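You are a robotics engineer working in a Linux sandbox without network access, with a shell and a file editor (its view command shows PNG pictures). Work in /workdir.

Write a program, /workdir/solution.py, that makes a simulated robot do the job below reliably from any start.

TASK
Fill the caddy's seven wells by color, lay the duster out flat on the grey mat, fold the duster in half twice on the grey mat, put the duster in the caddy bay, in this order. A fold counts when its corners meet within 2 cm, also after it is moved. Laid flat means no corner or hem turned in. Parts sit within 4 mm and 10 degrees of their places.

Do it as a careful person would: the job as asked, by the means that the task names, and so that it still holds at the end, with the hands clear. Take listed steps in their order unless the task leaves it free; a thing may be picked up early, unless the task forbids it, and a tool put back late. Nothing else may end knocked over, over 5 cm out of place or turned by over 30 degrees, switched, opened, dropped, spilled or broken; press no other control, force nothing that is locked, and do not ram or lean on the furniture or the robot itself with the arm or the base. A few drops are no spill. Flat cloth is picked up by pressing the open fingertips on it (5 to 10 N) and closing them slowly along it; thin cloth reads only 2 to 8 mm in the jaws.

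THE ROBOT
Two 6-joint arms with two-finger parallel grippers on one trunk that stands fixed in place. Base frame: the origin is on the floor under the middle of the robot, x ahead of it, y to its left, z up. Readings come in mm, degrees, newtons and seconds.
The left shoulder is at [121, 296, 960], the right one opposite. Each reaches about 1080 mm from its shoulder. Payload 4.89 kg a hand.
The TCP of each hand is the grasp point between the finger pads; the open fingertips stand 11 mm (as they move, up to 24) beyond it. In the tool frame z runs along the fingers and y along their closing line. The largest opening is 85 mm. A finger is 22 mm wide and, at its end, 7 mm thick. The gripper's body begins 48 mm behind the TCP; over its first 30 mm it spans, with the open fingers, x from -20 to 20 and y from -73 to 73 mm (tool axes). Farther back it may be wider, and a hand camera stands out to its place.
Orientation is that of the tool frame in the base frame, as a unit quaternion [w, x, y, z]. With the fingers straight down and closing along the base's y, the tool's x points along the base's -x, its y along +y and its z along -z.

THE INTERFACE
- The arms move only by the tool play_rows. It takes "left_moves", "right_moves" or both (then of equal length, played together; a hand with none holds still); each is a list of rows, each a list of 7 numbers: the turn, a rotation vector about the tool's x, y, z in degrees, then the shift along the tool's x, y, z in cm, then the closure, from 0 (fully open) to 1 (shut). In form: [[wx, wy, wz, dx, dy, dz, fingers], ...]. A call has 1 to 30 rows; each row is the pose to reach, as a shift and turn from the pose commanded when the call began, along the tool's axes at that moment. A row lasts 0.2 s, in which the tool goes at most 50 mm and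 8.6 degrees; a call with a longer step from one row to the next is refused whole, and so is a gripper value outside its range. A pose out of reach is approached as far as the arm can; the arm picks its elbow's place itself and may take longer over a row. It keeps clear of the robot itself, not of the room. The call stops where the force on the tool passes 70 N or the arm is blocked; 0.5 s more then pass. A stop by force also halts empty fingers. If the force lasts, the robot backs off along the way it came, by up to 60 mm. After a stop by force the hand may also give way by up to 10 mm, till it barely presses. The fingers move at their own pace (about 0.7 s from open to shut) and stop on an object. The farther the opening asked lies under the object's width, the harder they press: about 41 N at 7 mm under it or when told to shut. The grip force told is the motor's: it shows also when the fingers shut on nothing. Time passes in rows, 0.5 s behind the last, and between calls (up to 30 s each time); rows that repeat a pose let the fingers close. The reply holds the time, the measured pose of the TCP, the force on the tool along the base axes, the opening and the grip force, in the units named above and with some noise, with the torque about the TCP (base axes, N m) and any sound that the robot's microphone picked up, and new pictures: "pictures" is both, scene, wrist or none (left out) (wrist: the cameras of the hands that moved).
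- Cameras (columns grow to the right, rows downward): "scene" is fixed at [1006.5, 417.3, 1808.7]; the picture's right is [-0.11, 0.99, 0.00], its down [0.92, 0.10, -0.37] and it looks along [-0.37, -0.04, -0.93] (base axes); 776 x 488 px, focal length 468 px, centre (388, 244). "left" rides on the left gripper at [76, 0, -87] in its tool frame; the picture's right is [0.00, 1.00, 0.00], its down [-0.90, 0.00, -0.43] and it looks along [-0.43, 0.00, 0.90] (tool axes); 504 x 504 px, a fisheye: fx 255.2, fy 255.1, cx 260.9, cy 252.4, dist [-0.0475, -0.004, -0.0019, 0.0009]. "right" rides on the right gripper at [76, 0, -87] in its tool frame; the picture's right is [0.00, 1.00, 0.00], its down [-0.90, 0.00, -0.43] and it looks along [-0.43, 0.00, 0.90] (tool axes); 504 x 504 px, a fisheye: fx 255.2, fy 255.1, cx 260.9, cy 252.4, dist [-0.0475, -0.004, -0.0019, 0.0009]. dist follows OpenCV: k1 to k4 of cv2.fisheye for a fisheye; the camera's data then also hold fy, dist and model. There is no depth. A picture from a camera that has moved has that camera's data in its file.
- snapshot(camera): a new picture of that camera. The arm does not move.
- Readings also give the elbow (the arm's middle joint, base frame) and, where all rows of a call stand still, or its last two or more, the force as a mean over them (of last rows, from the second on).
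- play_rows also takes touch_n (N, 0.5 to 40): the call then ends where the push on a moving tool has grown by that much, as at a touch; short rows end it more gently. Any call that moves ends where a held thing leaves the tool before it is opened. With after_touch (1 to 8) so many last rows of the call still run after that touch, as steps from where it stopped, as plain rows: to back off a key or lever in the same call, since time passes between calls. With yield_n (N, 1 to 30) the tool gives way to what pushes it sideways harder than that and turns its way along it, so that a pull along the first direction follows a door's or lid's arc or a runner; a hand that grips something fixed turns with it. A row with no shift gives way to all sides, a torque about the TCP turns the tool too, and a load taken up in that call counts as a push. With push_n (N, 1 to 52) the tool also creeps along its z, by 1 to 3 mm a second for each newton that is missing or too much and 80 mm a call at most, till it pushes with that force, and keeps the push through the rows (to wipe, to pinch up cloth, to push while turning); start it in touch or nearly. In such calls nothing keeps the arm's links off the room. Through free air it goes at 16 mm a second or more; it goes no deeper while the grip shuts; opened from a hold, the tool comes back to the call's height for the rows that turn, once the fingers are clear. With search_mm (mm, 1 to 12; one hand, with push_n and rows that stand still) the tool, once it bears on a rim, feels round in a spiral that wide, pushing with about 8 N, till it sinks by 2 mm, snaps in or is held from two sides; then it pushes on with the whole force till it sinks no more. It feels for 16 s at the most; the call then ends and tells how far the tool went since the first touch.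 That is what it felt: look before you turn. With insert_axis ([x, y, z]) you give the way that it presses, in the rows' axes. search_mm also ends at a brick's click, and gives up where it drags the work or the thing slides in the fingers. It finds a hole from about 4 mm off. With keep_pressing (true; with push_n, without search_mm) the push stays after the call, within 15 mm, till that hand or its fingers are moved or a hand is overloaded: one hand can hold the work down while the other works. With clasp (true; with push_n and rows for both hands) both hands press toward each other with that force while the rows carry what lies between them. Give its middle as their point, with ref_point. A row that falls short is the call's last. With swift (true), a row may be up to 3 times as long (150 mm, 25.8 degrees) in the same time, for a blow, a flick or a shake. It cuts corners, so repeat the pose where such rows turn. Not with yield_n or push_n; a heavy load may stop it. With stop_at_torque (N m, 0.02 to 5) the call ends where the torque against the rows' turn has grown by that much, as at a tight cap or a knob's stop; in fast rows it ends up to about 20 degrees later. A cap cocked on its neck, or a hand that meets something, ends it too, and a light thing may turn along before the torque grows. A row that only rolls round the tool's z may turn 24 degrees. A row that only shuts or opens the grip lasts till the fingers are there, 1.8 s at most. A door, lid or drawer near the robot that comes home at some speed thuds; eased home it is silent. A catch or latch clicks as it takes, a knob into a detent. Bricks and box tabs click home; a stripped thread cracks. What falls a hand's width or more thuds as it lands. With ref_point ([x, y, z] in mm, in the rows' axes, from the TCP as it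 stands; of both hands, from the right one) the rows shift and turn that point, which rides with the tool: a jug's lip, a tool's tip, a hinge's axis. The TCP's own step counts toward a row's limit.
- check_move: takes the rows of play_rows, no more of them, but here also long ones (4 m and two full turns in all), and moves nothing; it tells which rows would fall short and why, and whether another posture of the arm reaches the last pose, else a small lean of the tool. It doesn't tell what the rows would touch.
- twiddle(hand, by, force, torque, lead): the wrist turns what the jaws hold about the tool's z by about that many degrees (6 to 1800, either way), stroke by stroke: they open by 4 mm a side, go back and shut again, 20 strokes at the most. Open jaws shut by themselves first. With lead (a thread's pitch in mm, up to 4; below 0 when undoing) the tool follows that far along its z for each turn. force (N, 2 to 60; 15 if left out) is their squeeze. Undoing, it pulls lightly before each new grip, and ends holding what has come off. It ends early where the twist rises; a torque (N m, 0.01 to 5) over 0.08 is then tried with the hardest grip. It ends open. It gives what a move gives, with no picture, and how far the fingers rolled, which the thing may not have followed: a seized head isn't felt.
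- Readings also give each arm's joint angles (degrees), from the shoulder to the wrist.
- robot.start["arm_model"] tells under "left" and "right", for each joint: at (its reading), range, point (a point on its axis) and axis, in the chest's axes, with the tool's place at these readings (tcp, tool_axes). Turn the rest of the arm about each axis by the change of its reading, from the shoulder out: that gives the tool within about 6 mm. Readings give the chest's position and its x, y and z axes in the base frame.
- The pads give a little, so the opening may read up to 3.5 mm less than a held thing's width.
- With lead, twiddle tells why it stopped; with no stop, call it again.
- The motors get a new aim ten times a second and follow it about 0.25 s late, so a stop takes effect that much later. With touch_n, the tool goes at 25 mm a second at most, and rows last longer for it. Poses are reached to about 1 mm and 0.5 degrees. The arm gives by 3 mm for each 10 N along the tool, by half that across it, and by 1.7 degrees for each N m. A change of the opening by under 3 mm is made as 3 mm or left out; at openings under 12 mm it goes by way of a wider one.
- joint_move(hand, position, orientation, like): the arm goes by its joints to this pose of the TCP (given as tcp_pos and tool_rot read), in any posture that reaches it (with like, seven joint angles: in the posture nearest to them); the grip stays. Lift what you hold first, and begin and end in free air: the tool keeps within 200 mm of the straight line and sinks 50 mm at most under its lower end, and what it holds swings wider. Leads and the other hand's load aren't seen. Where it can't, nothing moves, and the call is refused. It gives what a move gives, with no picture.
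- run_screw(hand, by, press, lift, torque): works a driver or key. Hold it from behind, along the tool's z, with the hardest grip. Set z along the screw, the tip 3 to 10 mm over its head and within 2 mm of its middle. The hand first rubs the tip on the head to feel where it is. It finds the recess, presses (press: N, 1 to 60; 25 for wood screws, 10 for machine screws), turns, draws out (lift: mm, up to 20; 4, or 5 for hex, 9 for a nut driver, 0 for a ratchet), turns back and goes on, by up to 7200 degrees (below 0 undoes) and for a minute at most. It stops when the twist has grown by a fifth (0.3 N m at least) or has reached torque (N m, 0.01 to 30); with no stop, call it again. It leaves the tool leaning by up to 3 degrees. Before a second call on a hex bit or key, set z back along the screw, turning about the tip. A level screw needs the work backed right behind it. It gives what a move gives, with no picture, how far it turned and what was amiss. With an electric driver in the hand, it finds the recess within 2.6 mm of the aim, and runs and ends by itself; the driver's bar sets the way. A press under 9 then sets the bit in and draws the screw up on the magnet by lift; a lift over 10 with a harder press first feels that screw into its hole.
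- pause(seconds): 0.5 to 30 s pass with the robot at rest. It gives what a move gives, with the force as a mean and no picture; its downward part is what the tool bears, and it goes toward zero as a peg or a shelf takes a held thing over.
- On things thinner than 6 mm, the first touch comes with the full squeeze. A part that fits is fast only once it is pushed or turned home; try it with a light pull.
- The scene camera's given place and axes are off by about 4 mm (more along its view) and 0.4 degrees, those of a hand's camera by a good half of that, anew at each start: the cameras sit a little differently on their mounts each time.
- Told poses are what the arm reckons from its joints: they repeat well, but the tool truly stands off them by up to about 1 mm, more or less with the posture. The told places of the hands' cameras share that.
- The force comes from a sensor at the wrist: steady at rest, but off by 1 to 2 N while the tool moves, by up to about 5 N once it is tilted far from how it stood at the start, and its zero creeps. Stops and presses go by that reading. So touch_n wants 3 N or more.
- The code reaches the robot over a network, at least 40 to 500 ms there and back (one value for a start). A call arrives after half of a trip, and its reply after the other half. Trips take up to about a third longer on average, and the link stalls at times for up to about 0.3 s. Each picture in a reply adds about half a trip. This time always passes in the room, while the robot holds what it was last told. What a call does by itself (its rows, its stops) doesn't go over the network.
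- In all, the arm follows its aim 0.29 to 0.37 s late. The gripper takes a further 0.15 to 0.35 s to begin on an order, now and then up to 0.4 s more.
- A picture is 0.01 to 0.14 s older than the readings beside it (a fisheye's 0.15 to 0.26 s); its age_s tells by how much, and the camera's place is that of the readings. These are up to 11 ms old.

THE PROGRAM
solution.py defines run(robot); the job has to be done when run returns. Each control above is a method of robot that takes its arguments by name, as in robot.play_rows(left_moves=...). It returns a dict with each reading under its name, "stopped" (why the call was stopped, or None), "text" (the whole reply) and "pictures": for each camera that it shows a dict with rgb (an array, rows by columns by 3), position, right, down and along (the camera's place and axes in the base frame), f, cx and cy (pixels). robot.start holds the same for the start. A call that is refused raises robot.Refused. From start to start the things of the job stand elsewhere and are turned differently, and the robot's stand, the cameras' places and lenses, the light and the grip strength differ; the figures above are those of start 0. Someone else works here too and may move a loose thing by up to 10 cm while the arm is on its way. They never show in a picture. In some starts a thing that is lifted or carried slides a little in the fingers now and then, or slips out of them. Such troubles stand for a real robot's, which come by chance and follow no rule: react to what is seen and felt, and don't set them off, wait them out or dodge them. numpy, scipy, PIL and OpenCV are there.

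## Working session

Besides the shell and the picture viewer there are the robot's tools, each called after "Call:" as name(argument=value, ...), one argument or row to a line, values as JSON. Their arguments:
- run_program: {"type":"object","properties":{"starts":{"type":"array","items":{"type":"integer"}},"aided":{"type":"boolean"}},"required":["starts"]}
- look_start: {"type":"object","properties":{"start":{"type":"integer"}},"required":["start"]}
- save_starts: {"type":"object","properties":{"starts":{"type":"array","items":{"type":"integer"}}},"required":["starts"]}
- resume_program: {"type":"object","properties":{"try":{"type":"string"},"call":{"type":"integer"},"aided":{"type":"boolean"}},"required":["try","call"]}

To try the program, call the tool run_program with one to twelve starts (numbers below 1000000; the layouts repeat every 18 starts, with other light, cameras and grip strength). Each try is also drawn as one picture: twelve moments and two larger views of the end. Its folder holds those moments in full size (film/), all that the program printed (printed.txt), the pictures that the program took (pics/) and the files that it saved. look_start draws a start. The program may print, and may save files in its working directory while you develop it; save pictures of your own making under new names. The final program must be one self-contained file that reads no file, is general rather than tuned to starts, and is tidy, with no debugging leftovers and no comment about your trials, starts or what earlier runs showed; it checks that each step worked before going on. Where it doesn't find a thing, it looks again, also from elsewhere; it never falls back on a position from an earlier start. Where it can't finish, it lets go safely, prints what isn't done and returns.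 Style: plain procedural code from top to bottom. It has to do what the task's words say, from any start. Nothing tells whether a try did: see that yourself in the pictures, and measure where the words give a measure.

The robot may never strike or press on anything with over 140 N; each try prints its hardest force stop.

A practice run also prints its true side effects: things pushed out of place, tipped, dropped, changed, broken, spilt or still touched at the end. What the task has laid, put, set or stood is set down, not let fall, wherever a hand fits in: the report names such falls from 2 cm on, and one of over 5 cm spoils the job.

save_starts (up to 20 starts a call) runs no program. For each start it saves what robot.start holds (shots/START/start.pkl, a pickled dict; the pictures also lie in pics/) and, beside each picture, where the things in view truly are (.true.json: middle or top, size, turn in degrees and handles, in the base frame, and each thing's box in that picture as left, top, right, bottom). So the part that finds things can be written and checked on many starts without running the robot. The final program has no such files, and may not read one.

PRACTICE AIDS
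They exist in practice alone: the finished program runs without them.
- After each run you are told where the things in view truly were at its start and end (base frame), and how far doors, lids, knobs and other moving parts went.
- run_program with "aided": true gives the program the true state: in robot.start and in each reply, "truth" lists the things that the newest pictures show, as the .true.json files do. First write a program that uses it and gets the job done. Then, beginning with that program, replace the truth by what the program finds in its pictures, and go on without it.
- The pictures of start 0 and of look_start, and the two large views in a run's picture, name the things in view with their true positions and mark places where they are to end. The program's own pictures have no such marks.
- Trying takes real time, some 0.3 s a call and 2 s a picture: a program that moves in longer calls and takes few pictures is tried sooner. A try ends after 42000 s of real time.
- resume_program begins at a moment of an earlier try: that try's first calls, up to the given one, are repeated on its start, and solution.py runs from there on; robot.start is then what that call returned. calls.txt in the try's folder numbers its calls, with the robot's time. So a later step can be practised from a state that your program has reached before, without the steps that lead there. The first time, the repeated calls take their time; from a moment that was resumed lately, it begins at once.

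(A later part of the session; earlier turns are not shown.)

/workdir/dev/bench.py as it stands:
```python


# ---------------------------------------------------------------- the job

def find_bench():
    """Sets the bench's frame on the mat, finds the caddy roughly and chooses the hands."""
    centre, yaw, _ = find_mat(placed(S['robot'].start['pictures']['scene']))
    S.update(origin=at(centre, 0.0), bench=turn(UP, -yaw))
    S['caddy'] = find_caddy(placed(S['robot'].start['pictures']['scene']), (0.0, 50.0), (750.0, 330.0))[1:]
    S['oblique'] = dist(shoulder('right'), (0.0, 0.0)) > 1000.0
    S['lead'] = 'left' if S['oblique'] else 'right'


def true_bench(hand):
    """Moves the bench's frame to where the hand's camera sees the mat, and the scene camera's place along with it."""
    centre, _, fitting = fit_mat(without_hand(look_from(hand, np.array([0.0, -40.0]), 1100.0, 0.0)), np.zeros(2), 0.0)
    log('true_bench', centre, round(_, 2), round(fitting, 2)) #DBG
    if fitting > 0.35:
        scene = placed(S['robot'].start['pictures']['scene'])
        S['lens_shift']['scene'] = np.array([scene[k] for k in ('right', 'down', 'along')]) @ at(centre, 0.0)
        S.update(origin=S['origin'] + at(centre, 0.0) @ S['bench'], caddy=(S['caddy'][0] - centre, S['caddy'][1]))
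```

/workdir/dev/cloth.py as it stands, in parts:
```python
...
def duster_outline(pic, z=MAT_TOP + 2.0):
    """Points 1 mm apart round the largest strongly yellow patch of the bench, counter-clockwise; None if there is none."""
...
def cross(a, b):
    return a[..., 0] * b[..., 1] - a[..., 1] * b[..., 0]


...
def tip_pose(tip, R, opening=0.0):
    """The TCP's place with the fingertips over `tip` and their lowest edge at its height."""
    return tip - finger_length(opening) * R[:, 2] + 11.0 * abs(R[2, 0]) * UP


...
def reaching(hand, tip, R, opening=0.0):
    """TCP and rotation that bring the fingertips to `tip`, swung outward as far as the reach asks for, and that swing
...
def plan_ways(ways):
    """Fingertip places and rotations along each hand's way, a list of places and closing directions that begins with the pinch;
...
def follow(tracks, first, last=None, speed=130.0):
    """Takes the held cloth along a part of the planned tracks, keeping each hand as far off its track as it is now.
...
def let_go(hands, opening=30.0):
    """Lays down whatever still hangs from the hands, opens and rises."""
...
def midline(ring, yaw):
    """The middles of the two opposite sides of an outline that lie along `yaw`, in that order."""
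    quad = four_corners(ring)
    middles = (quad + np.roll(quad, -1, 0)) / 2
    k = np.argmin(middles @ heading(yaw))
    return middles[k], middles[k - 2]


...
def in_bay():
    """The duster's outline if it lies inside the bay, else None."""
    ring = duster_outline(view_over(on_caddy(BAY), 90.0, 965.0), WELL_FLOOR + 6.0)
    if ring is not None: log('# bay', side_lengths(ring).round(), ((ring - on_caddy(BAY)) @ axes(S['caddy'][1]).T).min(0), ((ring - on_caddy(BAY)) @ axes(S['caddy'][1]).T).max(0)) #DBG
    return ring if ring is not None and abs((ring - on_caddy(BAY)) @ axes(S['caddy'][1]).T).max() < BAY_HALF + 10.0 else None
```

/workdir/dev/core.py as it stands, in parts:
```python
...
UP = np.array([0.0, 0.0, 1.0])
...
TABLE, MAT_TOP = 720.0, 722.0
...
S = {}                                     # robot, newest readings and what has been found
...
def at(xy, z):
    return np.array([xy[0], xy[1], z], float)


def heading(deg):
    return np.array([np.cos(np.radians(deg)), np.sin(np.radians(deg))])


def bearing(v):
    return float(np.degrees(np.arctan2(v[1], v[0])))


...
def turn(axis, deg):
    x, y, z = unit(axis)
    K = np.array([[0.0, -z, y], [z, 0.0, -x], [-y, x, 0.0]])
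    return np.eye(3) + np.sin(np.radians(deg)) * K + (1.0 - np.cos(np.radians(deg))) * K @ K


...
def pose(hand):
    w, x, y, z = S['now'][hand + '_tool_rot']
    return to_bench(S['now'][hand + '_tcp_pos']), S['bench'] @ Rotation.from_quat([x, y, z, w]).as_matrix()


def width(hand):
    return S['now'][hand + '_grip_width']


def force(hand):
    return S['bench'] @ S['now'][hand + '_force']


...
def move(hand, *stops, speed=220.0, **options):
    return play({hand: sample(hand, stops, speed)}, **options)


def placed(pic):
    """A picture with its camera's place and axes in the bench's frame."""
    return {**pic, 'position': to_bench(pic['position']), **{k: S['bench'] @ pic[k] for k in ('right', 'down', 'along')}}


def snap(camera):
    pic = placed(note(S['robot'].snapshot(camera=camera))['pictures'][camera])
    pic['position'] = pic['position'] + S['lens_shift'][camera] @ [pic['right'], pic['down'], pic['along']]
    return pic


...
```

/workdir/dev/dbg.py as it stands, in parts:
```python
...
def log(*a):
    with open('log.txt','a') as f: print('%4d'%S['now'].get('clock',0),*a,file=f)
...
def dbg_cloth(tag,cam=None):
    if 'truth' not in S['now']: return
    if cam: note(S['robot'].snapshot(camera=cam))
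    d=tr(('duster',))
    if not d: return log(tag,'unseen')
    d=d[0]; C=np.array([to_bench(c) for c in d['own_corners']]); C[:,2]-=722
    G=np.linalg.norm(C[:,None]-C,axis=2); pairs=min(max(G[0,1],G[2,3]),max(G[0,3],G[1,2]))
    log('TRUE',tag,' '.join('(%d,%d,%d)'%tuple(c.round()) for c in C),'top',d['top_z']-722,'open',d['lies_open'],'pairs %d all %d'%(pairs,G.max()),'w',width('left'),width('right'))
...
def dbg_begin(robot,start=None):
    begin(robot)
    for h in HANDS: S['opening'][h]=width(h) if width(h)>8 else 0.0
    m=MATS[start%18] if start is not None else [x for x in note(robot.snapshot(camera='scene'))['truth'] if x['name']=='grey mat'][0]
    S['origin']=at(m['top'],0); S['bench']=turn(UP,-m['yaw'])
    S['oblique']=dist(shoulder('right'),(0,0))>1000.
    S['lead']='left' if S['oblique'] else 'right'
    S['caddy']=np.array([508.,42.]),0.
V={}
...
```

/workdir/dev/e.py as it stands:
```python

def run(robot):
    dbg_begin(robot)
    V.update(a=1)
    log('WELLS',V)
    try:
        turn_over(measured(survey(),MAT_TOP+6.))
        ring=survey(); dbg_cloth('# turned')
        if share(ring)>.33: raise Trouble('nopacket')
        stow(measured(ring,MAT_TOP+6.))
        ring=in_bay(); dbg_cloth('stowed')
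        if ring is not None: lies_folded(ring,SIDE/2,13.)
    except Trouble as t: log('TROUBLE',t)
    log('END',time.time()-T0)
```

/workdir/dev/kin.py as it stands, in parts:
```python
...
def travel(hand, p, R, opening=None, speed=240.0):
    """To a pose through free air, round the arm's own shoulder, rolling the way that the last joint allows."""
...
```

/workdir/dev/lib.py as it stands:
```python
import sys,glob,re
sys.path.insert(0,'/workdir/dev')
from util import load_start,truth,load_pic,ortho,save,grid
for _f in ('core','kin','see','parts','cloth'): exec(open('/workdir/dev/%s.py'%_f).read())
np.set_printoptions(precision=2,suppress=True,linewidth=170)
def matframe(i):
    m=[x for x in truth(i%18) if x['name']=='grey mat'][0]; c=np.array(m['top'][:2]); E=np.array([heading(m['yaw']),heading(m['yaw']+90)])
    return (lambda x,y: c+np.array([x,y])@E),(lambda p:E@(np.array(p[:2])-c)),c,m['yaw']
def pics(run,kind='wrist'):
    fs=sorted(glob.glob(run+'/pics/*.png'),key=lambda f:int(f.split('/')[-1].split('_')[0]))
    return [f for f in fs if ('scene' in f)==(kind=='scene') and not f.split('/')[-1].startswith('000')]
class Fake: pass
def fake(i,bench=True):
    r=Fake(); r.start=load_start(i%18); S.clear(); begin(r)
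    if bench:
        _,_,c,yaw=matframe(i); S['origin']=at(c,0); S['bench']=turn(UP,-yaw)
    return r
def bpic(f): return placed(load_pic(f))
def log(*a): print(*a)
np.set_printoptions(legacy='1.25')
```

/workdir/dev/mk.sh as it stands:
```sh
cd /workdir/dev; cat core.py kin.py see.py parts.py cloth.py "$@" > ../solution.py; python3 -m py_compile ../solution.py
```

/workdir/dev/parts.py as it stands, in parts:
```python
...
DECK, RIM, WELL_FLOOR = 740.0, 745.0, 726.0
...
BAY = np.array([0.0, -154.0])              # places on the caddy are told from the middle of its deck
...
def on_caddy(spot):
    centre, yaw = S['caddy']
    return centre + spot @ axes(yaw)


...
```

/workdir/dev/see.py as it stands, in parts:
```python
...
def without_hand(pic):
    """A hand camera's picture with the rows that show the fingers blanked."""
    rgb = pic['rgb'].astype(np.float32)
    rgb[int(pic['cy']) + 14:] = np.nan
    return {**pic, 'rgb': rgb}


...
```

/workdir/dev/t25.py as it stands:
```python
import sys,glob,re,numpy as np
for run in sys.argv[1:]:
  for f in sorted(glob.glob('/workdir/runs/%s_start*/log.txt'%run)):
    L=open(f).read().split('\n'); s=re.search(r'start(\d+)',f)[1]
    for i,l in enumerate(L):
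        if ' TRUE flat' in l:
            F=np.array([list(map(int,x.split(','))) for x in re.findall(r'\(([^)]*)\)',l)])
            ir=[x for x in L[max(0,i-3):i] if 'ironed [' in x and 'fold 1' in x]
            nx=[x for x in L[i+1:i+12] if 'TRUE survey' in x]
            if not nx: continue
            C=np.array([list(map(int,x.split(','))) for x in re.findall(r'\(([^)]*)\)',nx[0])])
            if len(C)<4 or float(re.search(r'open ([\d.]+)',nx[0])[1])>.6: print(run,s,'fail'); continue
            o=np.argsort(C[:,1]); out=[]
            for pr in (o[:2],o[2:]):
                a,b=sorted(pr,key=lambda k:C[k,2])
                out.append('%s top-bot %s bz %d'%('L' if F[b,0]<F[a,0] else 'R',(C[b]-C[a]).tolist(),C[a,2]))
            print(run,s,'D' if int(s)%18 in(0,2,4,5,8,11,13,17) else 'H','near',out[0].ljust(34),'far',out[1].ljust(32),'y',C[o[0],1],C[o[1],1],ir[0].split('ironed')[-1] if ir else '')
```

```bash
cd /workdir/dev; W=400 python3 st.py 137; python3 t25.py 137; grep -h "true_bench" ../runs/137_*/log.txt
```

```text
150 H # bias 8.0 # k 1 37 d 76 L2.6 99(5) F 51/p7 # over [19. 20.] # held [17. 16.5] 27/a18 P27/a18 s3.6 # bay [155. 154. 158. 154.] [-74.58 -80.42] [82.42 84.37] B25/a7
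151 H # bias 8.0 # k 0 34 d 43 L6.0 87 L2.5 99(14) L1.6 97(8) F 51/p14 # over [25. 20.] # held [17.1 19.6] 26/a12 P26/a12 s2.7 # bay [159. 158. 187. 159.] [-83.17 -81.82] [ 90.69 104.12] B28/a45
152 D # bias 8.0 # k 0 32 d 68 L7.5 85 L2.9 95(11) L2.8 99(5) F 50/p19 # over [20. 16.] SHORT # held [9. 7.5] 51/p20 TROUBLE
153 H # bias 8.0 # k 1 34 d 62 L3.3 94(6) L1.6 97(10) F 50/p14 # over [ 6. 10.] # held [ 9.9 14.4] 30 P30 s10.8 # bay [153. 228. 203. 167.] [-146.23 -112.25] [81.71 75.75] B35
154 H # bias 8.0 # k 0 34 d 43 d 44 # rope 352 # stretch 31 L6.0 44 L8.3 73 L4.5 93(13) L3.1 92(18) L4.1 TROUBLE
155 D # bias 8.0 # k 0 37 d 57 L6.6 SHORT 88 L1.8 SHORT 97(10) L7.1 98(4) F 49/p20 # over [20. 17.] # held [25. 20.5] 27/a19 P27/a19 s8.3 # bay [108. 154. 141. 221.] [-144.17 -50.37] [80.6 85.52] B24/p37
156 H # bias 8.0 # k 0 36 d 75 L1.8 99(5) F 52/p9 # over [16. 21.] # held [18.2 18.7] 26/a7 P26/a7 s6.5 # bay [151. 154. 162. 154.] [-70.7 -77.86] [88.93 83.51] B26/a10
157 D # bias 8.0 # k 0 35 d 68 L4.3 98(21) L2.2 98(10) F 49/p12 # over [19. 19.] # held [15.5 14. ] 27/a19 P27/a19 s3.1 # bay [152. 155. 158. 156.] [-76.79 -80.9 ] [94.26 88.1 ] B26/a9
158 H # bias 8.0 # k 1 34 d 75 L4.4 97(7) F 51/p16 # over [20. 16.] # held [16.8 14.8] 26/a14 P26/a14 s10.1 # bay [ 87. 210. 182. 213.] [-152.27 -84.07] [86.31 75.86] B27/p43
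159 H # bias 8.0 # k 1 35 d 71 L2.4 96(5) L1.6 95(5) L2.6 92(13) L4.4 96(11) L4.1 TROUBLE
160 H # bias 8.0 # k 0 33 d 51 L5.4 100(5) F 51/p19 # over [14. 19.] # held [17. 17.5] 27/a23 P27/a23 s10.9 # bay [ 89. 210. 112. 205.] [-141.67 -56.91] [82.22 54.89] B23/p53
161 D # bias 8.0 # k 1 35 d 61 L6.8 SHORT 87 L7.3 96(17) L5.1 SHORT 95(15) L4.5 90(30) L5.2 TROUBLE
137 150 H near L top-bot [-5, 2, 5] bz -12        far L top-bot [-5, 3, 3] bz 6        y -282 -280  [0. 1.]
137 151 H near L top-bot [-3, -8, 10] bz -12      far L top-bot [-8, -12, 2] bz 1      y -280 -272  [0. 1.]
137 152 D near L top-bot [-5, -2, 19] bz -7       far L top-bot [-4, 0, 9] bz 1        y -280 -278  [-1.  -0.2]
137 153 H near R top-bot [13, 2, 8] bz -15        far L top-bot [-6, -10, 7] bz 6      y -271 -269  [0. 1.]
137 155 D near L top-bot [-8, -3, 18] bz -21      far L top-bot [-1, 4, 2] bz 8        y -280 -277  [-1.  -0.2]
137 156 H near L top-bot [-5, -4, 7] bz -15       far L top-bot [-3, 0, 1] bz 2        y -276 -272  [0. 1.]
137 157 D near L top-bot [-12, -2, 3] bz 0        far L top-bot [-1, -4, 1] bz 3       y -274 -272  [-1.  -0.2]
137 158 H near L top-bot [0, -10, 13] bz -16      far L top-bot [-4, 4, 8] bz 1        y -279 -269  [ 0. -1.]
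137 160 H near L top-bot [-7, -2, 4] bz -14       far L top-bot [-17, 1, 9] bz 9       y -276 -274  [0. 1.]
  12 true_bench [ 2.42 16.08] 0.01 1.0
  11 true_bench [-0.31 -4.82] 0.28 0.93
  10 true_bench [5.35 8.47] 0.28 0.88
  12 true_bench [-1.78  0.75] -0.38 1.0
  12 true_bench [2.64 0.6 ] -0.15 0.95
  10 true_bench [ 1.6  -1.37] 0.09 0.87
  12 true_bench [-3.07 -7.47] 0.21 0.92
  10 true_bench [-3.7  4.6] 0.01 0.87
  12 true_bench [ 0.32 -5.82] -0.37 0.92
  12 true_bench [-15.52   5.98] 0.25 0.99
  12 true_bench [-8.78 -2.61] -0.09 0.94
  10 true_bench [0.73 9.44] -0.58 0.87
```

```bash
cd /workdir/dev; for s in 150 151 153 155 156 157 158 160; do echo == $s; sed -n '/TRUE packet/,$p' ../runs/137_start$s/log.txt | grep -v "# bay\|END\|folded\|down" | cut -c6-170 | sed 's/ open.*pairs/ pairs/'; done; grep -A8 "# over" ../runs/137_start152/log.txt | cut -c1-220; grep "flat?\|close" ../runs/137_start159/log.txt ../runs/137_start154/log.txt -h
```

```text
== 150
TRUE packet (2,-190,1) (7,-192,1) (9,-207,4) (3,-203,4) top 16.0 pairs 7 all 18 w 16.0 0.0
  pressed 2.8 [ 3.4  1.  17.6]
  scooped 3.6 [-0.2 11.3 14.3] 
TRUE scooped (1,-193,1) (6,-201,1) (7,-214,1) (5,-211,2) top 18.0 pairs 9 all 21 w 16.0 3.2
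TRUE hanging (5,-110,32) (13,-123,27) (8,-141,26) (11,-146,27) top 179.0 pairs 16 all 36 w 16.0 2.8
TRUE stowed (452,-42,5) (449,-45,5) (445,-43,5) (445,-45,6) top 19.0 pairs 4 all 7 w 16.0 0.0
== 151
TRUE packet (-29,-191,3) (-38,-192,1) (-41,-191,8) (-37,-182,2) top 16.0 pairs 11 all 12 w 16.3 0.0
  pressed 2.5 [ 3.5  3.  16.3]
  scooped 2.7 [ 1.8 12.1 13.7] 
TRUE scooped (-34,-200,3) (-43,-195,1) (-56,-179,3) (-38,-186,1) top 39.0 pairs 19 all 30 w 16.3 2.7
TRUE hanging (-28,-109,33) (-30,-109,34) (-33,-153,55) (-31,-101,41) top 183.0 pairs 48 all 53 w 16.3 2.7
TRUE stowed (444,-40,7) (446,-37,7) (478,-17,27) (452,-37,5) top 27.0 pairs 39 all 45 w 16.3 0.0
== 153
TRUE packet (-6,-231,-1) (132,-121,3) (54,-244,-1) (-14,-195,1) top 24.0 pairs 145 all 176 w 15.1 0.0
  pressed 2.7 [ 1.5  0.2 17.2]
  scooped 10.8 [ 0.7 13.2 14.1] 
TRUE scooped (-4,-238,-1) (131,-124,3) (59,-251,-1) (-15,-202,1) top 25.0 pairs 146 all 176 w 15.1 10.0
TRUE hanging (18,-151,27) (103,-198,82) (71,-212,1) (3,-143,44) top 180.0 pairs 88 all 120 w 15.1 10.5
TRUE stowed (432,-42,5) (481,-103,41) (354,-207,-1) (466,-39,5) top 52.0 pairs 170 all 202 w 15.1 0.0
== 155
TRUE packet (57,-196,9) (55,-191,19) (48,-188,1) (49,-188,3) top 19.0 pairs 11 all 19 w 0.0 16.0
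  pressed 2.9 [-2.1  2.  16.5]
  scooped 8.3 [ 0.7 11.8 15.2] 
TRUE scooped (55,-205,6) (53,-198,16) (45,-192,1) (48,-198,1) top 19.0 pairs 12 all 18 w 8.0 16.0
TRUE hanging (73,-149,7) (60,-164,45) (56,-116,28) (74,-140,1) top 179.0 pairs 42 all 52 w 8.0 16.0
TRUE stowed (362,-96,13) (462,-30,25) (444,-59,10) (381,-108,6) top 59.0 pairs 37 all 120 w 0.0 16.0
== 156
TRUE packet (-23,-192,1) (-23,-191,2) (-22,-198,3) (-25,-198,4) top 15.0 pairs 3 all 7 w 16.1 0.0
  pressed 1.8 [ 3.3  2.3 17. ]
  scooped 6.5 [ 2.1 12.4 14.9] 
TRUE scooped (-24,-193,1) (-22,-201,1) (-18,-206,3) (-20,-197,4) top 35.0 pairs 6 all 14 w 16.1 5.2
TRUE hanging (-22,-98,37) (-26,-110,35) (-23,-111,32) (-29,-126,40) top 183.0 pairs 18 all 29 w 16.1 4.7
TRUE stowed (452,-35,5) (448,-36,5) (446,-36,6) (454,-29,6) top 23.0 pairs 6 all 10 w 16.1 0.0
== 157
TRUE packet (45,-200,11) (47,-198,5) (43,-187,1) (41,-184,1) top 16.0 pairs 6 all 19 w 0.0 15.6
  pressed 3.3 [-2.3  1.9 16.4]
  scooped 3.1 [-0.5  8.1 15.2] 
TRUE scooped (38,-198,8) (43,-203,5) (42,-197,1) (40,-189,1) top 24.0 pairs 8 all 14 w 2.7 15.6
TRUE hanging (56,-136,40) (42,-131,34) (47,-104,34) (49,-104,36) top 180.0 pairs 16 all 34 w 2.7 15.6
TRUE stowed (455,-30,14) (455,-30,11) (454,-29,5) (458,-32,5) top 18.0 pairs 5 all 9 w 0.0 15.6
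== 158
TRUE packet (-20,-196,1) (-16,-191,5) (-21,-204,1) (-22,-204,8) top 15.0 pairs 7 all 14 w 15.8 0.0
  pressed 2.8 [ 0.7  1.9 16.6]
  scooped 10.1 [-0.4  8.6 16.6] 
TRUE scooped (-21,-197,1) (-17,-198,3) (-22,-207,1) (-22,-205,8) top 17.0 pairs 7 all 10 w 15.8 10.1
TRUE hanging (-15,-140,27) (22,-142,5) (-4,-147,1) (4,-168,36) top 178.0 pairs 35 all 44 w 15.8 9.7
TRUE stowed (449,-87,5) (377,-160,-1) (360,-129,-1) (455,-45,13) top 49.0 pairs 43 all 139 w 15.8 0.0
== 160
TRUE packet (-24,-192,1) (-9,-181,1) (-15,-201,1) (-21,-201,1) top 16.0 pairs 18 all 23 w 15.8 0.0
  pressed 2.0 [ 1.6  1.9 16.1]
  scooped 10.9 [ 1.1 13.4 14.3] 
TRUE scooped (-24,-192,1) (-9,-181,1) (-16,-201,3) (-22,-196,3) top 18.0 pairs 18 all 21 w 15.8 10.6
TRUE hanging (-12,-120,31) (18,-139,1) (2,-151,1) (-9,-153,41) top 180.0 pairs 34 all 50 w 15.8 10.6
TRUE stowed (446,-101,5) (371,-153,-1) (341,-142,-1) (453,-48,5) top 50.0 pairs 53 all 146 w 15.8 0.0
 350 # over [20. 16.]
 370 SHORT stopped in row 7 (left hand): the force on the tool passed its limit a []
 370   faces [85.2, 85.2]
 370 TRUE gripped (70,-278,-2) (65,-279,14) (59,15,10) (63,15,1) top 21.0 open 0.5 pairs 16 all 294 w 85.2 85.2
 370 # held [9.  7.5]
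 370 TRUE far (70,-278,-3) (65,-279,14) (59,15,10) (63,15,1) top 21.0 open 0.5 pairs 17 all 294 w 85.2 85.2
 382   trailing [[54.8, -171.5], [200.5, -249.0]]
 382 TRUE back (71,-277,-8) (65,-279,12) (59,15,10) (63,15,1) top 14.0 open 0.51 pairs 20 all 294 w 0.0 0.0
 386 TRUE laid (71,-277,-8) (65,-279,12) (59,15,10) (63,15,1) top 14.0 open 0.51 pairs 20 all 294 w 0.0 0.0
 121 flat? 0.943 [284. 284. 290. 296.] [5.4 2.  1.8 2.6] 2.9
 191 flat? 0.931 [295. 279. 288. 288.] [4.8 4.1 4.  5.3] 5.7
 261 flat? 0.895 [290. 297. 250. 296.] [13.5  7.3  1.5  4.1] 9.4
 332 flat? 0.936 [277. 282. 302. 297.] [ 6.8  2.7 11.2  5.2] 8.0
 416 flat? 0.905 [292. 296. 271. 278.] [ 0.5 11.9 13.4  0.6] 10.7
 500 flat? 0.898 [282. 286. 291. 280.] [ 7.   1.5  6.1 18. ] 12.3
```

```bash
cd /workdir/dev; cat wv.py | head -20; cat t24.py | head -30; for s in 150 158 160 155; do ls ../runs/137_start$s/pics/*.png | tail -9 | xargs -n1 basename | tr '\n' ' '; echo; done
```

```text
# wv.py cols size RUN:start:n,n,n ... : raw pictures
import sys,glob,cv2,numpy as np
cols,size=int(sys.argv[1]),int(sys.argv[2]); ims=[]
for a in sys.argv[3:]:
    r,s,ns=a.split(':')
    ns=range(*map(int,ns.split('-'))) if '-' in ns else map(int,ns.split(','))
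    for n in ns:
        for f in glob.glob('/workdir/runs/%03d_start%s/pics/%03d_*.png'%(int(r),s,n)):
            im=cv2.imread(f)
            if 'scene' in f and len(a.split('-'))>1: continue
            im=cv2.resize(im[:,144:632] if 'scene' in f else im[20:420,55:455],(size,size),interpolation=cv2.INTER_AREA)
            cv2.putText(im,s+':'+f.split('/')[-1][:-4],(2,14),0,0.5,(0,0,255),1); ims.append(im)
while len(ims)%cols: ims.append(ims[0]*0)
cv2.imwrite('/workdir/my/a.png',np.vstack([np.hstack(ims[i:i+cols]) for i in range(0,len(ims),cols)])); print(len(ims))
# close looks (flat, strip, packet, bay) of runs: RUN start...
from lib import *
run=int(sys.argv[1]); rows=[]
for s in map(int,sys.argv[2:]):
    d='/workdir/runs/%03d_start%d'%(run,s); fake(s); ims=[]
    for f in pics(d):
        p=bpic(f)
        if not (abs(p['position'][2]-1100)<6 or abs(p['position'][2]-965)<4) or p['along'][2]>-.8: continue
        p=without_hand(p); ring=duster_outline(p)
        if ring is None: continue
        c=(ring.min(0)+ring.max(0))/2; h=175 if share(ring)>.36 else 105
        g=plan_grid(c,(h,h),2*h/380)[::-1]
        im=np.nan_to_num(colours(p,g,726.))[:380,:380]
        y=im[...,:2].mean(-1); m=yellowness(im)>.3; lo,hi=np.percentile(y[m],[1,99])
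        im=np.where(m[...,None],np.clip((y-lo)/(hi-lo)*200+40,0,255)[...,None]*[1,1,.5],im*.6).astype(np.uint8).copy()
        cv2.putText(im,'%d:%s'%(s,f.split('/')[-1][:3]),(2,14),0,0.5,(255,0,0),1); ims.append(im)
    ims=ims[-4:]
    rows.append(np.hstack(ims+[np.zeros((380,380,3),np.uint8)]*(4-len(ims))))
cv2.imwrite('/workdir/my/a.png',np.vstack(rows)[...,::-1])
106_right.png 108_left.png 113_scene.png 116_right.png 120_right.png 127_right.png 129_right.png 132_right.png 139_right.png 
108_right.png 110_left.png 115_scene.png 118_right.png 121_right.png 128_right.png 130_right.png 134_right.png 140_right.png 
104_right.png 107_left.png 112_scene.png 115_right.png 118_right.png 125_right.png 127_right.png 131_right.png 137_right.png 
179_right.png 181_left.png 186_scene.png 189_left.png 192_left.png 200_left.png 202_left.png 205_left.png 212_left.png 
```

```bash
cd /workdir/dev; python3 wv.py 4 380 137:150:116,127,129,139 137:158:118,128,130,140 137:160:115,125,127,137 137:155:189,200,202,212
```

```text
16
```

View /workdir/my/a.png

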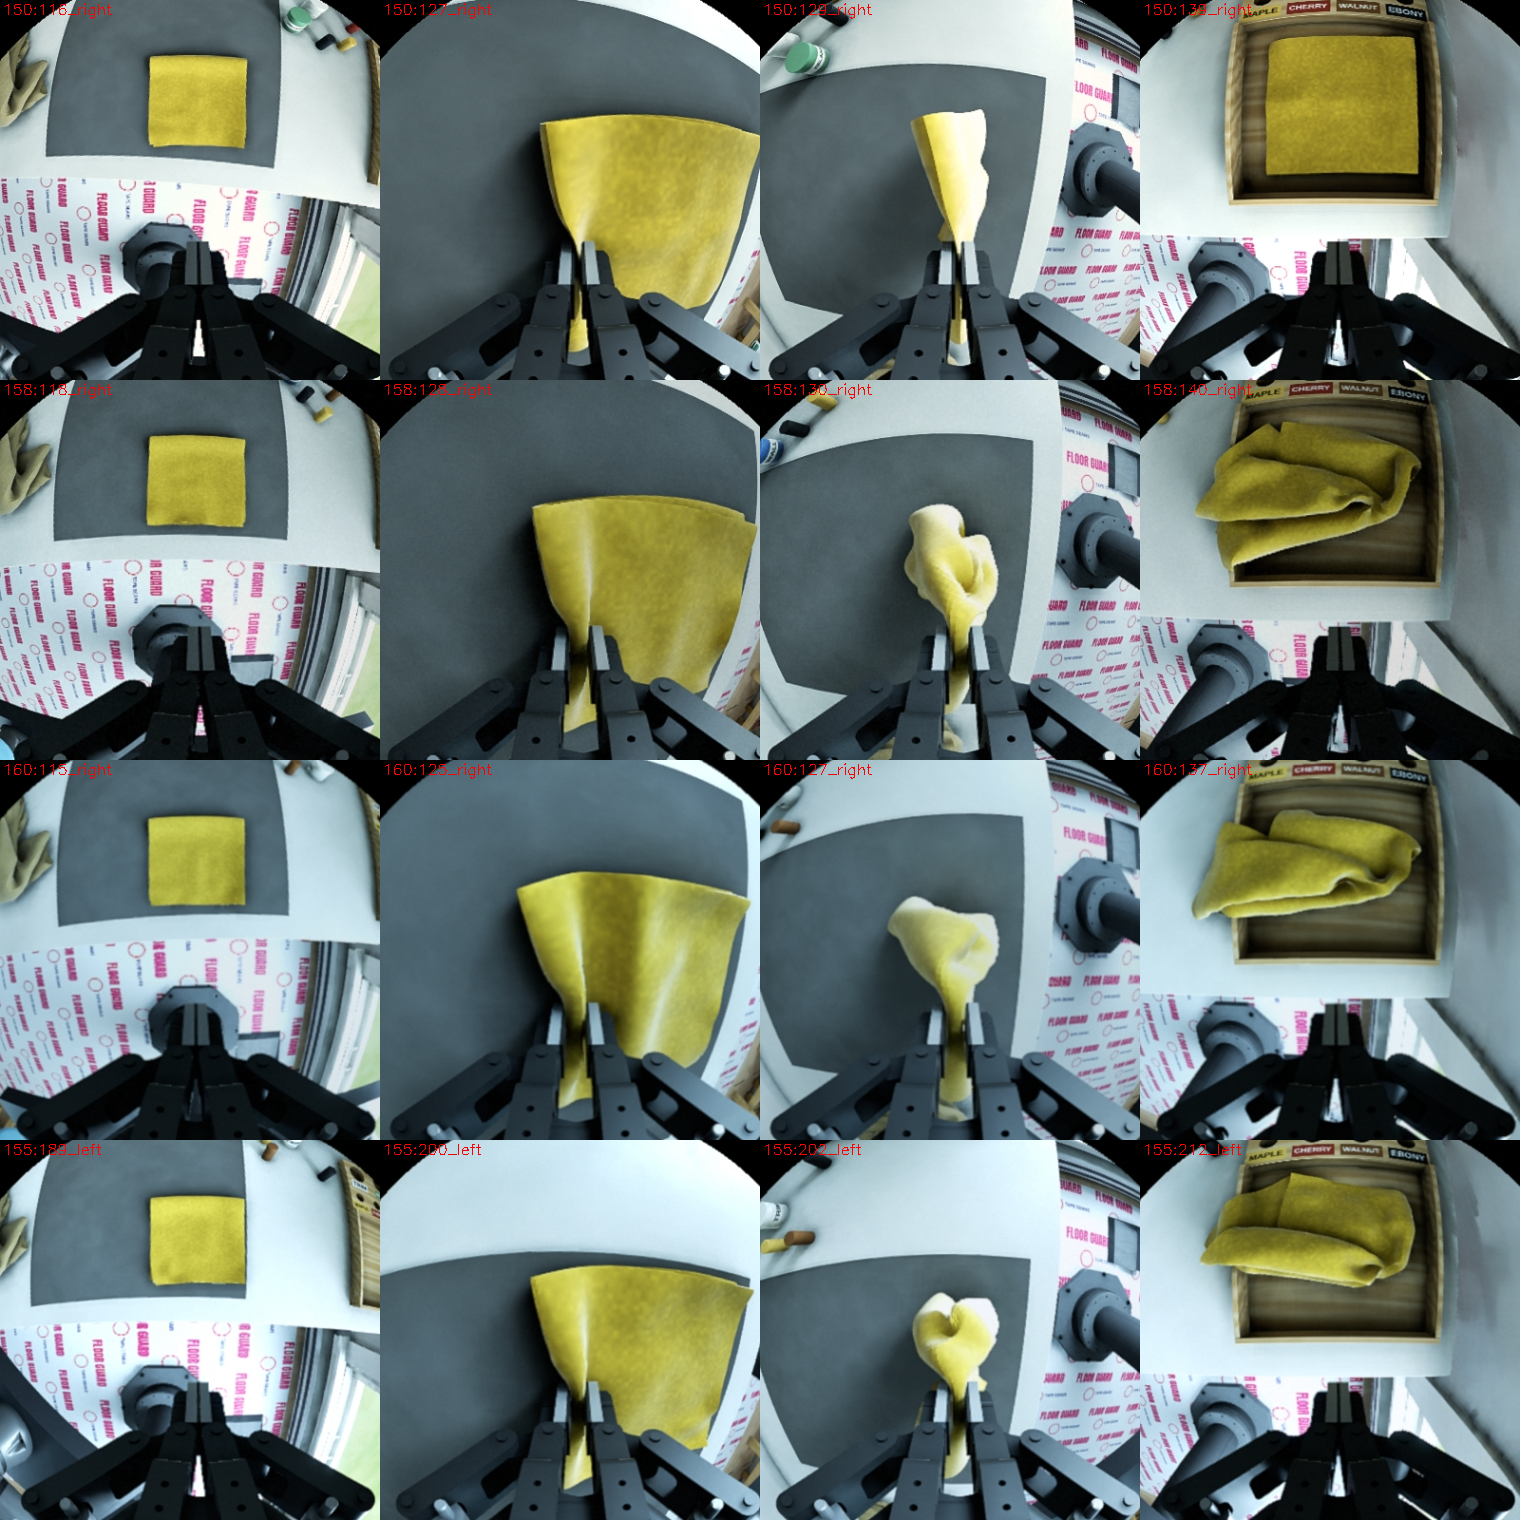

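```bash
cd /workdir/dev; for s in 158 160 155 151 150 157 156; do echo $s $(grep "close" ../runs/137_start$s/log.txt | tail -1 | cut -c1-100); t=$(grep "close" ../runs/137_start$s/log.txt | tail -1 | awk '{print $1}'); grep " $t\.[0-9] s snap" ../runs/137_start$s/calls.txt; done
cat > e18.py <<'E'

def scoop2(hand, pin, outward, R, path, push=17.0, pics=()):
    def stop(opening, drop, back, z):
        Q = turn(np.cross(UP, at(outward, 0.0)), np.degrees(drop / (max(opening, 12.0) + 7.0))) @ R
        return tip_pose(at(pin - back * outward, z), Q, opening) + opening / 2 * np.sign(Q[:2, 1] @ outward) * Q[:, 1], Q, opening
    travel(hand, *stop(*path[0], MAT_TOP + 70.0))
    move(hand, stop(*path[0], MAT_TOP + 26.0), (*stop(*path[0], MAT_TOP + 9.0), 3))
    move(hand, (None, None, None, 8), push_n=push)
    z = pose(hand)[0][2] - stop(*path[0], 0.0)[0][2]
    log('  pressed', round(z - MAT_TOP, 1), force(hand).round(1))
    cuts=[1,*pics,len(path)]
    for a,b in zip(cuts,cuts[1:]):
        move(hand, *[stop(*p, z) for p in path[a:b]], (None, None, None, 4 if b==len(path) else 2), push_n=push)
        if b<len(path): snap(hand); log('   at',width(hand),force(hand).round(1))
    log('  scooped', width(hand), force(hand).round(1), S['now']['stopped'] or '')
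    move(hand, (pose(hand)[0] + 9.0 * UP, None, None, 2), (None, None, None, 2))
    dbg_cloth('scooped', hand)
    return width(hand)

def mkpath(P,drops=lambda o:4.0,backs=lambda o:0.0):
    os=list(np.arange(P+17.0,11.0,-3.5))+[0.0]
    return [(o,drops(o),backs(o)) for o in os]

def run(robot):
    V.update(@V@)
    dbg_begin(robot,V['s']); hand=S['lead']
    ring=duster_outline(without_hand(placed(robot.start['pictures'][hand])),MAT_TOP+6.)
    log('##',V)
    loose,fold=midline(ring,90.); closing=bearing(fold-loose); outward=heading(closing)
    for P,kind in V['tries']:
        pin=fold-P*outward
        lift=(0.0, 0.0), (-5.0, 45.0), (20.0, 120.0), (50.0, 165.0)
        lay=(-300.0, 160.0), (-170.0, 96.0), (-10.0, 96.0), (46.0, 50.0), (58.0, 22.0), (56.0, 12.0)
        way=[(at(pin - back * outward, MAT_TOP + z), closing) for back, z in lift]
        way+=[(at(on_caddy(BAY) + step * heading(0.), WELL_FLOOR + z), 0.) for step, z in lay]
        tracks=plan_ways({hand: way})
        path={'base':mkpath(P),
              'lift':mkpath(P,lambda o:np.interp(o,[12,P-14,P-7,P-1],[2,-4,-4,4])),
              'roll':mkpath(P,backs=lambda o:np.interp(o,[P+3,P+17],[8,0])),
              'flat':mkpath(P,lambda o:2.5),
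              'steep':mkpath(P,lambda o:np.interp(o,[12,P],[8,4.5]))}[kind]
        w=scoop2(hand,pin,outward,reaching(hand,*tracks[hand][0])[1],path,V.get('push',17.),V.get('pics',()))
        if 2.2<w<7:
            if V.get('stow'):
                follow(tracks, 1, 4, speed=100.0); dbg_cloth('hanging', hand)
                follow(tracks, 4, speed=100.0); let_go([hand],24.); in_bay(); dbg_cloth('stowed')
            break
        let_go([hand],P+10.); dbg_cloth('released',hand)
E
cat > mv.sh <<'E'
# mv.sh exp.py 'k=v,...' : build with variant
cd /workdir/dev; sed "s/@V@/$2/" $1 > e.py; sh mk.sh bench.py dbg.py e.py
E
sh mv.sh e18.py 's=158,tries=[(30.,"base"),(30.,"base"),(36.,"base")],pics=(6,8,10)'; cat rr.sh
```

```text
158 241 close 0.256 [151.8 148.9 152.2 151.5] [[126, -205], [124, -53], [-25, -51], [-25, -203]]
91 241.3 s snapshot
160 258 close 0.247 [148.7 150.9 149.7 143.4] [[119, -203], [127, -54], [-24, -50], [-24, -200]]
89 258.9 s snapshot
155 402 close 0.244 [146.9 148.1 150.3 144.7] [[196, -191], [195, -44], [47, -46], [52, -196]]
151 379 close 0.253 [150.6 150.9 149.1 149.5] [[106, -205], [116, -55], [-35, -41], [-43, -190]]
150 250 close 0.259 [152.1 152.1 153.3 148.7] [[147, -192], [139, -41], [-13, -50], [-1, -203]]
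157 349 close 0.254 [146.7 152. 149.5 151.8] [[40, -200], [187, -200], [188, -48], [39, -48]]
122 349.8 s snapshot
156 248 close 0.254 [152. 152.1 150. 147.4] [[117, -205], [126, -53], [-26, -46], [-30, -196]]
cd /workdir/runs; for r in "$@"; do grep -h "WELLS\|pressed\|scooped\|hanging\|stowed\|SHORT\|LOST\|#" ${r}_*/log.txt | cut -c6-135; done
```

Call:
resume_program(
  try="137_start158",
  call=91,
  aided=true,
)

```text
start 158: the program ran to its end; ended at 277 s after 28 calls; force stops 0; side effects: tu cloth is still touched; picture: runs/138_start158/film.png
truly, at the start (base frame, mm): paint pot middle [988.0, -287.0, 746.0], turned 8.0 degrees; paint pot middle [1055.0, -306.0, 746.0], turned -9.0 degrees; paint pot middle [923.0, -250.0, 746.0], turned -110.0 degrees; wax stick middle [827.0, -295.0, 745.0], turned -34.0 degrees; wax stick middle [942.0, -407.0, 745.0], turned 156.0 degrees; wax stick middle [900.0, -335.0, 745.0], turned -41.0 degrees; wax stick middle [866.0, -264.0, 745.0], turned -91.0 degrees; duster middle [675.0, -315.0, 734.0], its own corners [[666.0, -255.0, 721.0], [585.0, -308.0, 720.0], [796.0, -339.0, 721.0], [762.0, -219.0, 725.0]], 34% lying open; grey mat top [798.0, -25.0, 722.0], turned -90.0 degrees; caddy bay top [686.0, -533.0, 726.0], turned -90.0 degrees; touch-up caddy middle [748.0, -533.0, 738.0], turned -90.0 degrees; work shorts middle [768.0, 330.0, 746.0], its own corners (two of the hem, then the upper outer ends) [[845.0, 302.0, 721.0], [668.0, 294.0, 721.0], [779.0, 334.0, 741.0], [789.0, 305.0, 748.0]], the middle of its top edge [840.0, 289.0, 744.0], 21% lying open
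truly, at the end (base frame, mm): paint pot middle [988.0, -287.0, 746.0], turned 8.0 degrees; paint pot middle [1055.0, -306.0, 746.0], turned -9.0 degrees; paint pot middle [923.0, -250.0, 746.0], turned -110.0 degrees; wax stick middle [827.0, -295.0, 745.0], turned -34.0 degrees; wax stick middle [942.0, -407.0, 745.0], turned 156.0 degrees; wax stick middle [900.0, -335.0, 745.0], turned -41.0 degrees; wax stick middle [866.0, -264.0, 745.0], turned -91.0 degrees; duster middle [655.0, -73.0, 725.0], its own corners [[597.0, -3.0, 723.0], [594.0, -7.0, 727.0], [584.0, -2.0, 723.0], [584.0, -3.0, 730.0]], 25% lying open; grey mat top [798.0, -25.0, 722.0], turned -90.0 degrees; caddy bay top [686.0, -533.0, 726.0], turned -90.0 degrees; work shorts middle [768.0, 330.0, 746.0], its own corners (two of the hem, then the upper outer ends) [[845.0, 302.0, 721.0], [668.0, 294.0, 721.0], [779.0, 334.0, 741.0], [789.0, 305.0, 748.0]], the middle of its top edge [840.0, 289.0, 744.0], 21% lying open
```

```bash
cd /workdir/dev; cut -c1-150 ../runs/138_start158/log.txt; cat > zv.py <<'E'
# zv.py cols size RUN... : zoom on the fingertips in all wrist pictures of runs
import sys,glob,cv2,numpy as np
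cols,size=int(sys.argv[1]),int(sys.argv[2]); ims=[]
for r in sys.argv[3:]:
    for f in sorted(glob.glob('/workdir/runs/%s_start*/pics/*.png'%r)):
        if 'scene' in f or '/000_' in f: continue
        im=cv2.resize(cv2.imread(f)[190:350,180:340],(size,size),interpolation=cv2.INTER_CUBIC)
        cv2.putText(im,r+':'+f.split('/')[-1][:-4],(2,14),0,0.5,(0,0,255),1); ims.append(im)
while len(ims)%cols: ims.append(ims[0]*0)
cv2.imwrite('/workdir/my/a.png',np.vstack([np.hstack(ims[i:i+cols]) for i in range(0,len(ims),cols)])); print(len(ims))
E
python3 zv.py 5 310 138
```

```text
 241 ## {'s': 158, 'tries': [(30.0, 'base'), (30.0, 'base'), (36.0, 'base')], 'pics': (6, 8, 10)}
 248   pressed 2.7 [-0.3  1.2 17.4]
 250    at 32.0 [ 0.2 13.9 15.8]
 252    at 24.5 [-0.1 12.4 15.6]
 254    at 16.6 [-1.5 11.4 14.5]
 256   scooped 10.8 [-1.  10.8 15.5] 
 257 TRUE scooped (-21,-198,1) (-18,-198,3) (-22,-208,1) (-22,-207,8) top 18.0 open 0.25 pairs 7 all 11 w 15.8 10.4
 262 TRUE released (-21,-198,1) (-18,-199,3) (-22,-208,1) (-22,-207,7) top 14.0 open 0.26 pairs 6 all 10 w 15.8 40.0
 268   pressed 3.2 [-0.2  0.4 17.2]
 270    at 32.0 [ 0.2 13.4 16.2]
 272    at 24.5 [-1.  13.2 16.8]
 273    at 17.6 [-0.3 10.4 12.8]
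 275   scooped 2.9 [ 1.1  8.4 15.8] 
 277 TRUE scooped (-22,-201,1) (-18,-204,5) (-23,-214,1) (-22,-214,8) top 20.0 open 0.25 pairs 7 all 14 w 15.8 2.9
10
```

View /workdir/my/a.png

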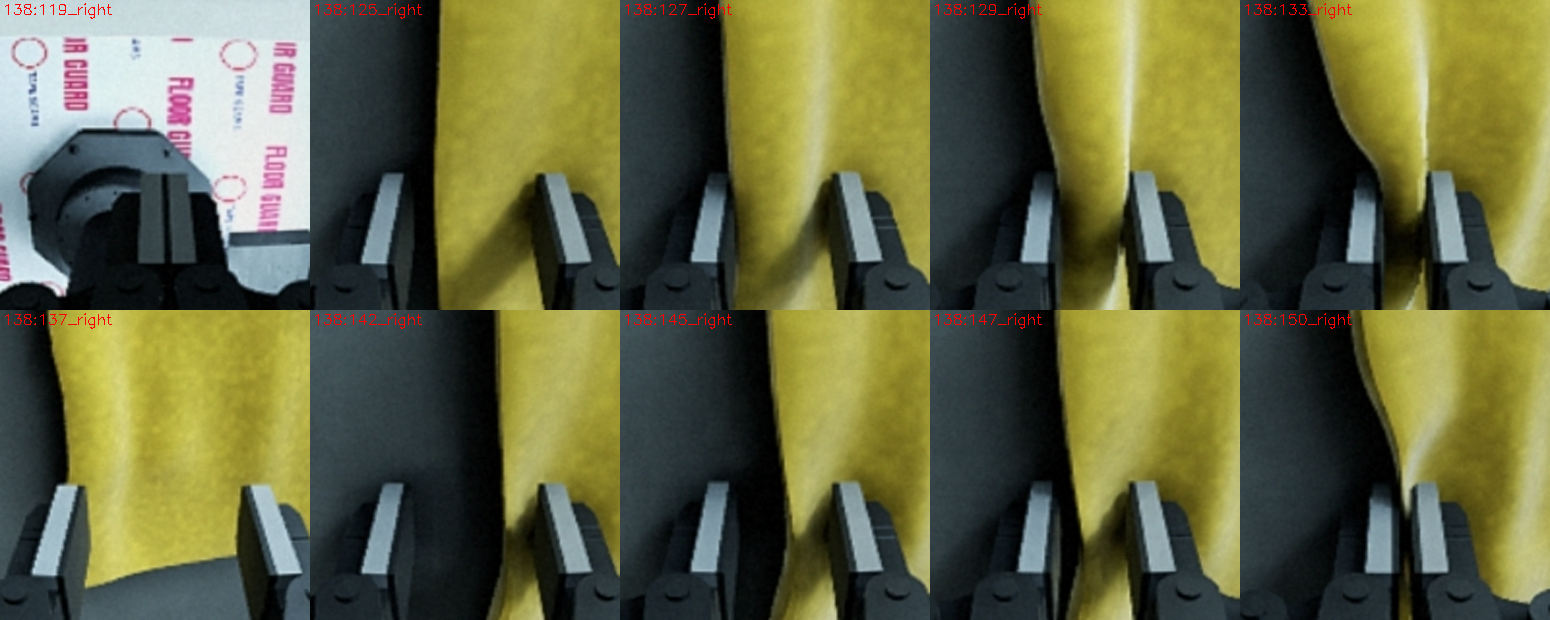

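```bash
cd /workdir/dev; sh mv.sh e18.py 's=158,tries=[(30.,"base"),(30.,"base"),(36.,"base")],stow=1'
```

```text
(no output)
```

Call:
resume_program(
  try="137_start158",
  call=91,
  aided=true,
)

```text
start 158: the program ran to its end; ended at 283 s after 16 calls; force stops 0; side effects: none; picture: runs/139_start158/film.png
truly, at the start (base frame, mm): paint pot middle [988.0, -287.0, 746.0], turned 8.0 degrees; paint pot middle [1055.0, -306.0, 746.0], turned -9.0 degrees; paint pot middle [923.0, -250.0, 746.0], turned -110.0 degrees; wax stick middle [827.0, -295.0, 745.0], turned -34.0 degrees; wax stick middle [942.0, -407.0, 745.0], turned 156.0 degrees; wax stick middle [900.0, -335.0, 745.0], turned -41.0 degrees; wax stick middle [866.0, -264.0, 745.0], turned -91.0 degrees; duster middle [675.0, -315.0, 734.0], its own corners [[666.0, -255.0, 721.0], [585.0, -308.0, 720.0], [796.0, -339.0, 721.0], [762.0, -219.0, 725.0]], 34% lying open; grey mat top [798.0, -25.0, 722.0], turned -90.0 degrees; caddy bay top [686.0, -533.0, 726.0], turned -90.0 degrees; touch-up caddy middle [748.0, -533.0, 738.0], turned -90.0 degrees; work shorts middle [768.0, 330.0, 746.0], its own corners (two of the hem, then the upper outer ends) [[845.0, 302.0, 721.0], [668.0, 294.0, 721.0], [779.0, 334.0, 741.0], [789.0, 305.0, 748.0]], the middle of its top edge [840.0, 289.0, 744.0], 21% lying open
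truly, at the end (base frame, mm): paint pot middle [988.0, -287.0, 746.0], turned 8.0 degrees; paint pot middle [1055.0, -306.0, 746.0], turned -9.0 degrees; paint pot middle [923.0, -250.0, 746.0], turned -110.0 degrees; wax stick middle [827.0, -295.0, 745.0], turned -34.0 degrees; wax stick middle [942.0, -407.0, 745.0], turned 156.0 degrees; wax stick middle [900.0, -335.0, 745.0], turned -41.0 degrees; wax stick middle [866.0, -264.0, 745.0], turned -91.0 degrees; duster middle [687.0, -540.0, 729.0], its own corners [[762.0, -476.0, 727.0], [755.0, -474.0, 729.0], [754.0, -466.0, 728.0], [743.0, -464.0, 733.0]], 26% lying open; grey mat top [798.0, -25.0, 722.0], turned -90.0 degrees; caddy bay top [686.0, -533.0, 726.0], turned -90.0 degrees; touch-up caddy middle [748.0, -533.0, 738.0], turned -90.0 degrees
```

```bash
cd /workdir/dev; sh mv.sh e18.py 's=158,tries=[(30.,"lift")],stow=1'
```

```text
(no output)
```

Call:
resume_program(
  try="137_start158",
  call=91,
  aided=true,
)

```text
start 158: the program ran to its end; ended at 277 s after 16 calls; force stops 0; side effects: none; picture: runs/140_start158/film.png
truly, at the start (base frame, mm): paint pot middle [988.0, -287.0, 746.0], turned 8.0 degrees; paint pot middle [1055.0, -306.0, 746.0], turned -9.0 degrees; paint pot middle [923.0, -250.0, 746.0], turned -110.0 degrees; wax stick middle [827.0, -295.0, 745.0], turned -34.0 degrees; wax stick middle [942.0, -407.0, 745.0], turned 156.0 degrees; wax stick middle [900.0, -335.0, 745.0], turned -41.0 degrees; wax stick middle [866.0, -264.0, 745.0], turned -91.0 degrees; duster middle [675.0, -315.0, 734.0], its own corners [[666.0, -255.0, 721.0], [585.0, -308.0, 720.0], [796.0, -339.0, 721.0], [762.0, -219.0, 725.0]], 34% lying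 open; grey mat top [798.0, -25.0, 722.0], turned -90.0 degrees; caddy bay top [686.0, -533.0, 726.0], turned -90.0 degrees; touch-up caddy middle [748.0, -533.0, 738.0], turned -90.0 degrees; work shorts middle [768.0, 330.0, 746.0], its own corners (two of the hem, then the upper outer ends) [[845.0, 302.0, 721.0], [668.0, 294.0, 721.0], [779.0, 334.0, 741.0], [789.0, 305.0, 748.0]], the middle of its top edge [840.0, 289.0, 744.0], 21% lying open
truly, at the end (base frame, mm): paint pot middle [988.0, -287.0, 746.0], turned 8.0 degrees; paint pot middle [1055.0, -306.0, 746.0], turned -9.0 degrees; paint pot middle [923.0, -250.0, 746.0], turned -110.0 degrees; wax stick middle [827.0, -295.0, 745.0], turned -34.0 degrees; wax stick middle [942.0, -407.0, 745.0], turned 156.0 degrees; wax stick middle [900.0, -335.0, 745.0], turned -41.0 degrees; wax stick middle [866.0, -264.0, 745.0], turned -91.0 degrees; duster middle [689.0, -534.0, 729.0], its own corners [[764.0, -473.0, 727.0], [756.0, -469.0, 729.0], [765.0, -468.0, 729.0], [760.0, -464.0, 734.0]], 26% lying open; grey mat top [798.0, -25.0, 722.0], turned -90.0 degrees; caddy bay top [686.0, -533.0, 726.0], turned -90.0 degrees; touch-up caddy middle [748.0, -533.0, 738.0], turned -90.0 degrees
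```

```bash
cd /workdir/dev; sh mv.sh e18.py 's=158,tries=[(30.,"roll")],stow=1'
```

```text
(no output)
```

Call:
resume_program(
  try="137_start158",
  call=91,
  aided=true,
)

```text
start 158: the program ran to its end; ended at 259 s after 10 calls; force stops 0; side effects: none; picture: runs/141_start158/film.png
truly, at the start (base frame, mm): paint pot middle [988.0, -287.0, 746.0], turned 8.0 degrees; paint pot middle [1055.0, -306.0, 746.0], turned -9.0 degrees; paint pot middle [923.0, -250.0, 746.0], turned -110.0 degrees; wax stick middle [827.0, -295.0, 745.0], turned -34.0 degrees; wax stick middle [942.0, -407.0, 745.0], turned 156.0 degrees; wax stick middle [900.0, -335.0, 745.0], turned -41.0 degrees; wax stick middle [866.0, -264.0, 745.0], turned -91.0 degrees; duster middle [675.0, -315.0, 734.0], its own corners [[666.0, -255.0, 721.0], [585.0, -308.0, 720.0], [796.0, -339.0, 721.0], [762.0, -219.0, 725.0]], 34% lying open; grey mat top [798.0, -25.0, 722.0], turned -90.0 degrees; caddy bay top [686.0, -533.0, 726.0], turned -90.0 degrees; touch-up caddy middle [748.0, -533.0, 738.0], turned -90.0 degrees; work shorts middle [768.0, 330.0, 746.0], its own corners (two of the hem, then the upper outer ends) [[845.0, 302.0, 721.0], [668.0, 294.0, 721.0], [779.0, 334.0, 741.0], [789.0, 305.0, 748.0]], the middle of its top edge [840.0, 289.0, 744.0], 21% lying open
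truly, at the end (base frame, mm): paint pot middle [988.0, -287.0, 746.0], turned 8.0 degrees; paint pot middle [1055.0, -306.0, 746.0], turned -9.0 degrees; paint pot middle [923.0, -250.0, 746.0], turned -110.0 degrees; wax stick middle [827.0, -295.0, 745.0], turned -34.0 degrees; wax stick middle [942.0, -407.0, 745.0], turned 156.0 degrees; wax stick middle [900.0, -335.0, 745.0], turned -41.0 degrees; wax stick middle [866.0, -264.0, 745.0], turned -91.0 degrees; duster middle [658.0, -73.0, 725.0], its own corners [[597.0, -3.0, 723.0], [597.0, -7.0, 726.0], [586.0, -2.0, 723.0], [586.0, -2.0, 731.0]], 26% lying open; grey mat top [798.0, -25.0, 722.0], turned -90.0 degrees; caddy bay top [686.0, -533.0, 726.0], turned -90.0 degrees; work shorts middle [768.0, 330.0, 746.0], its own corners (two of the hem, then the upper outer ends) [[845.0, 302.0, 721.0], [668.0, 294.0, 721.0], [779.0, 334.0, 741.0], [789.0, 305.0, 748.0]], the middle of its top edge [840.0, 289.0, 744.0], 21% lying open
```

```bash
cd /workdir/dev; sh mv.sh e18.py 's=158,tries=[(22.,"base")],stow=1'
```

```text
(no output)
```

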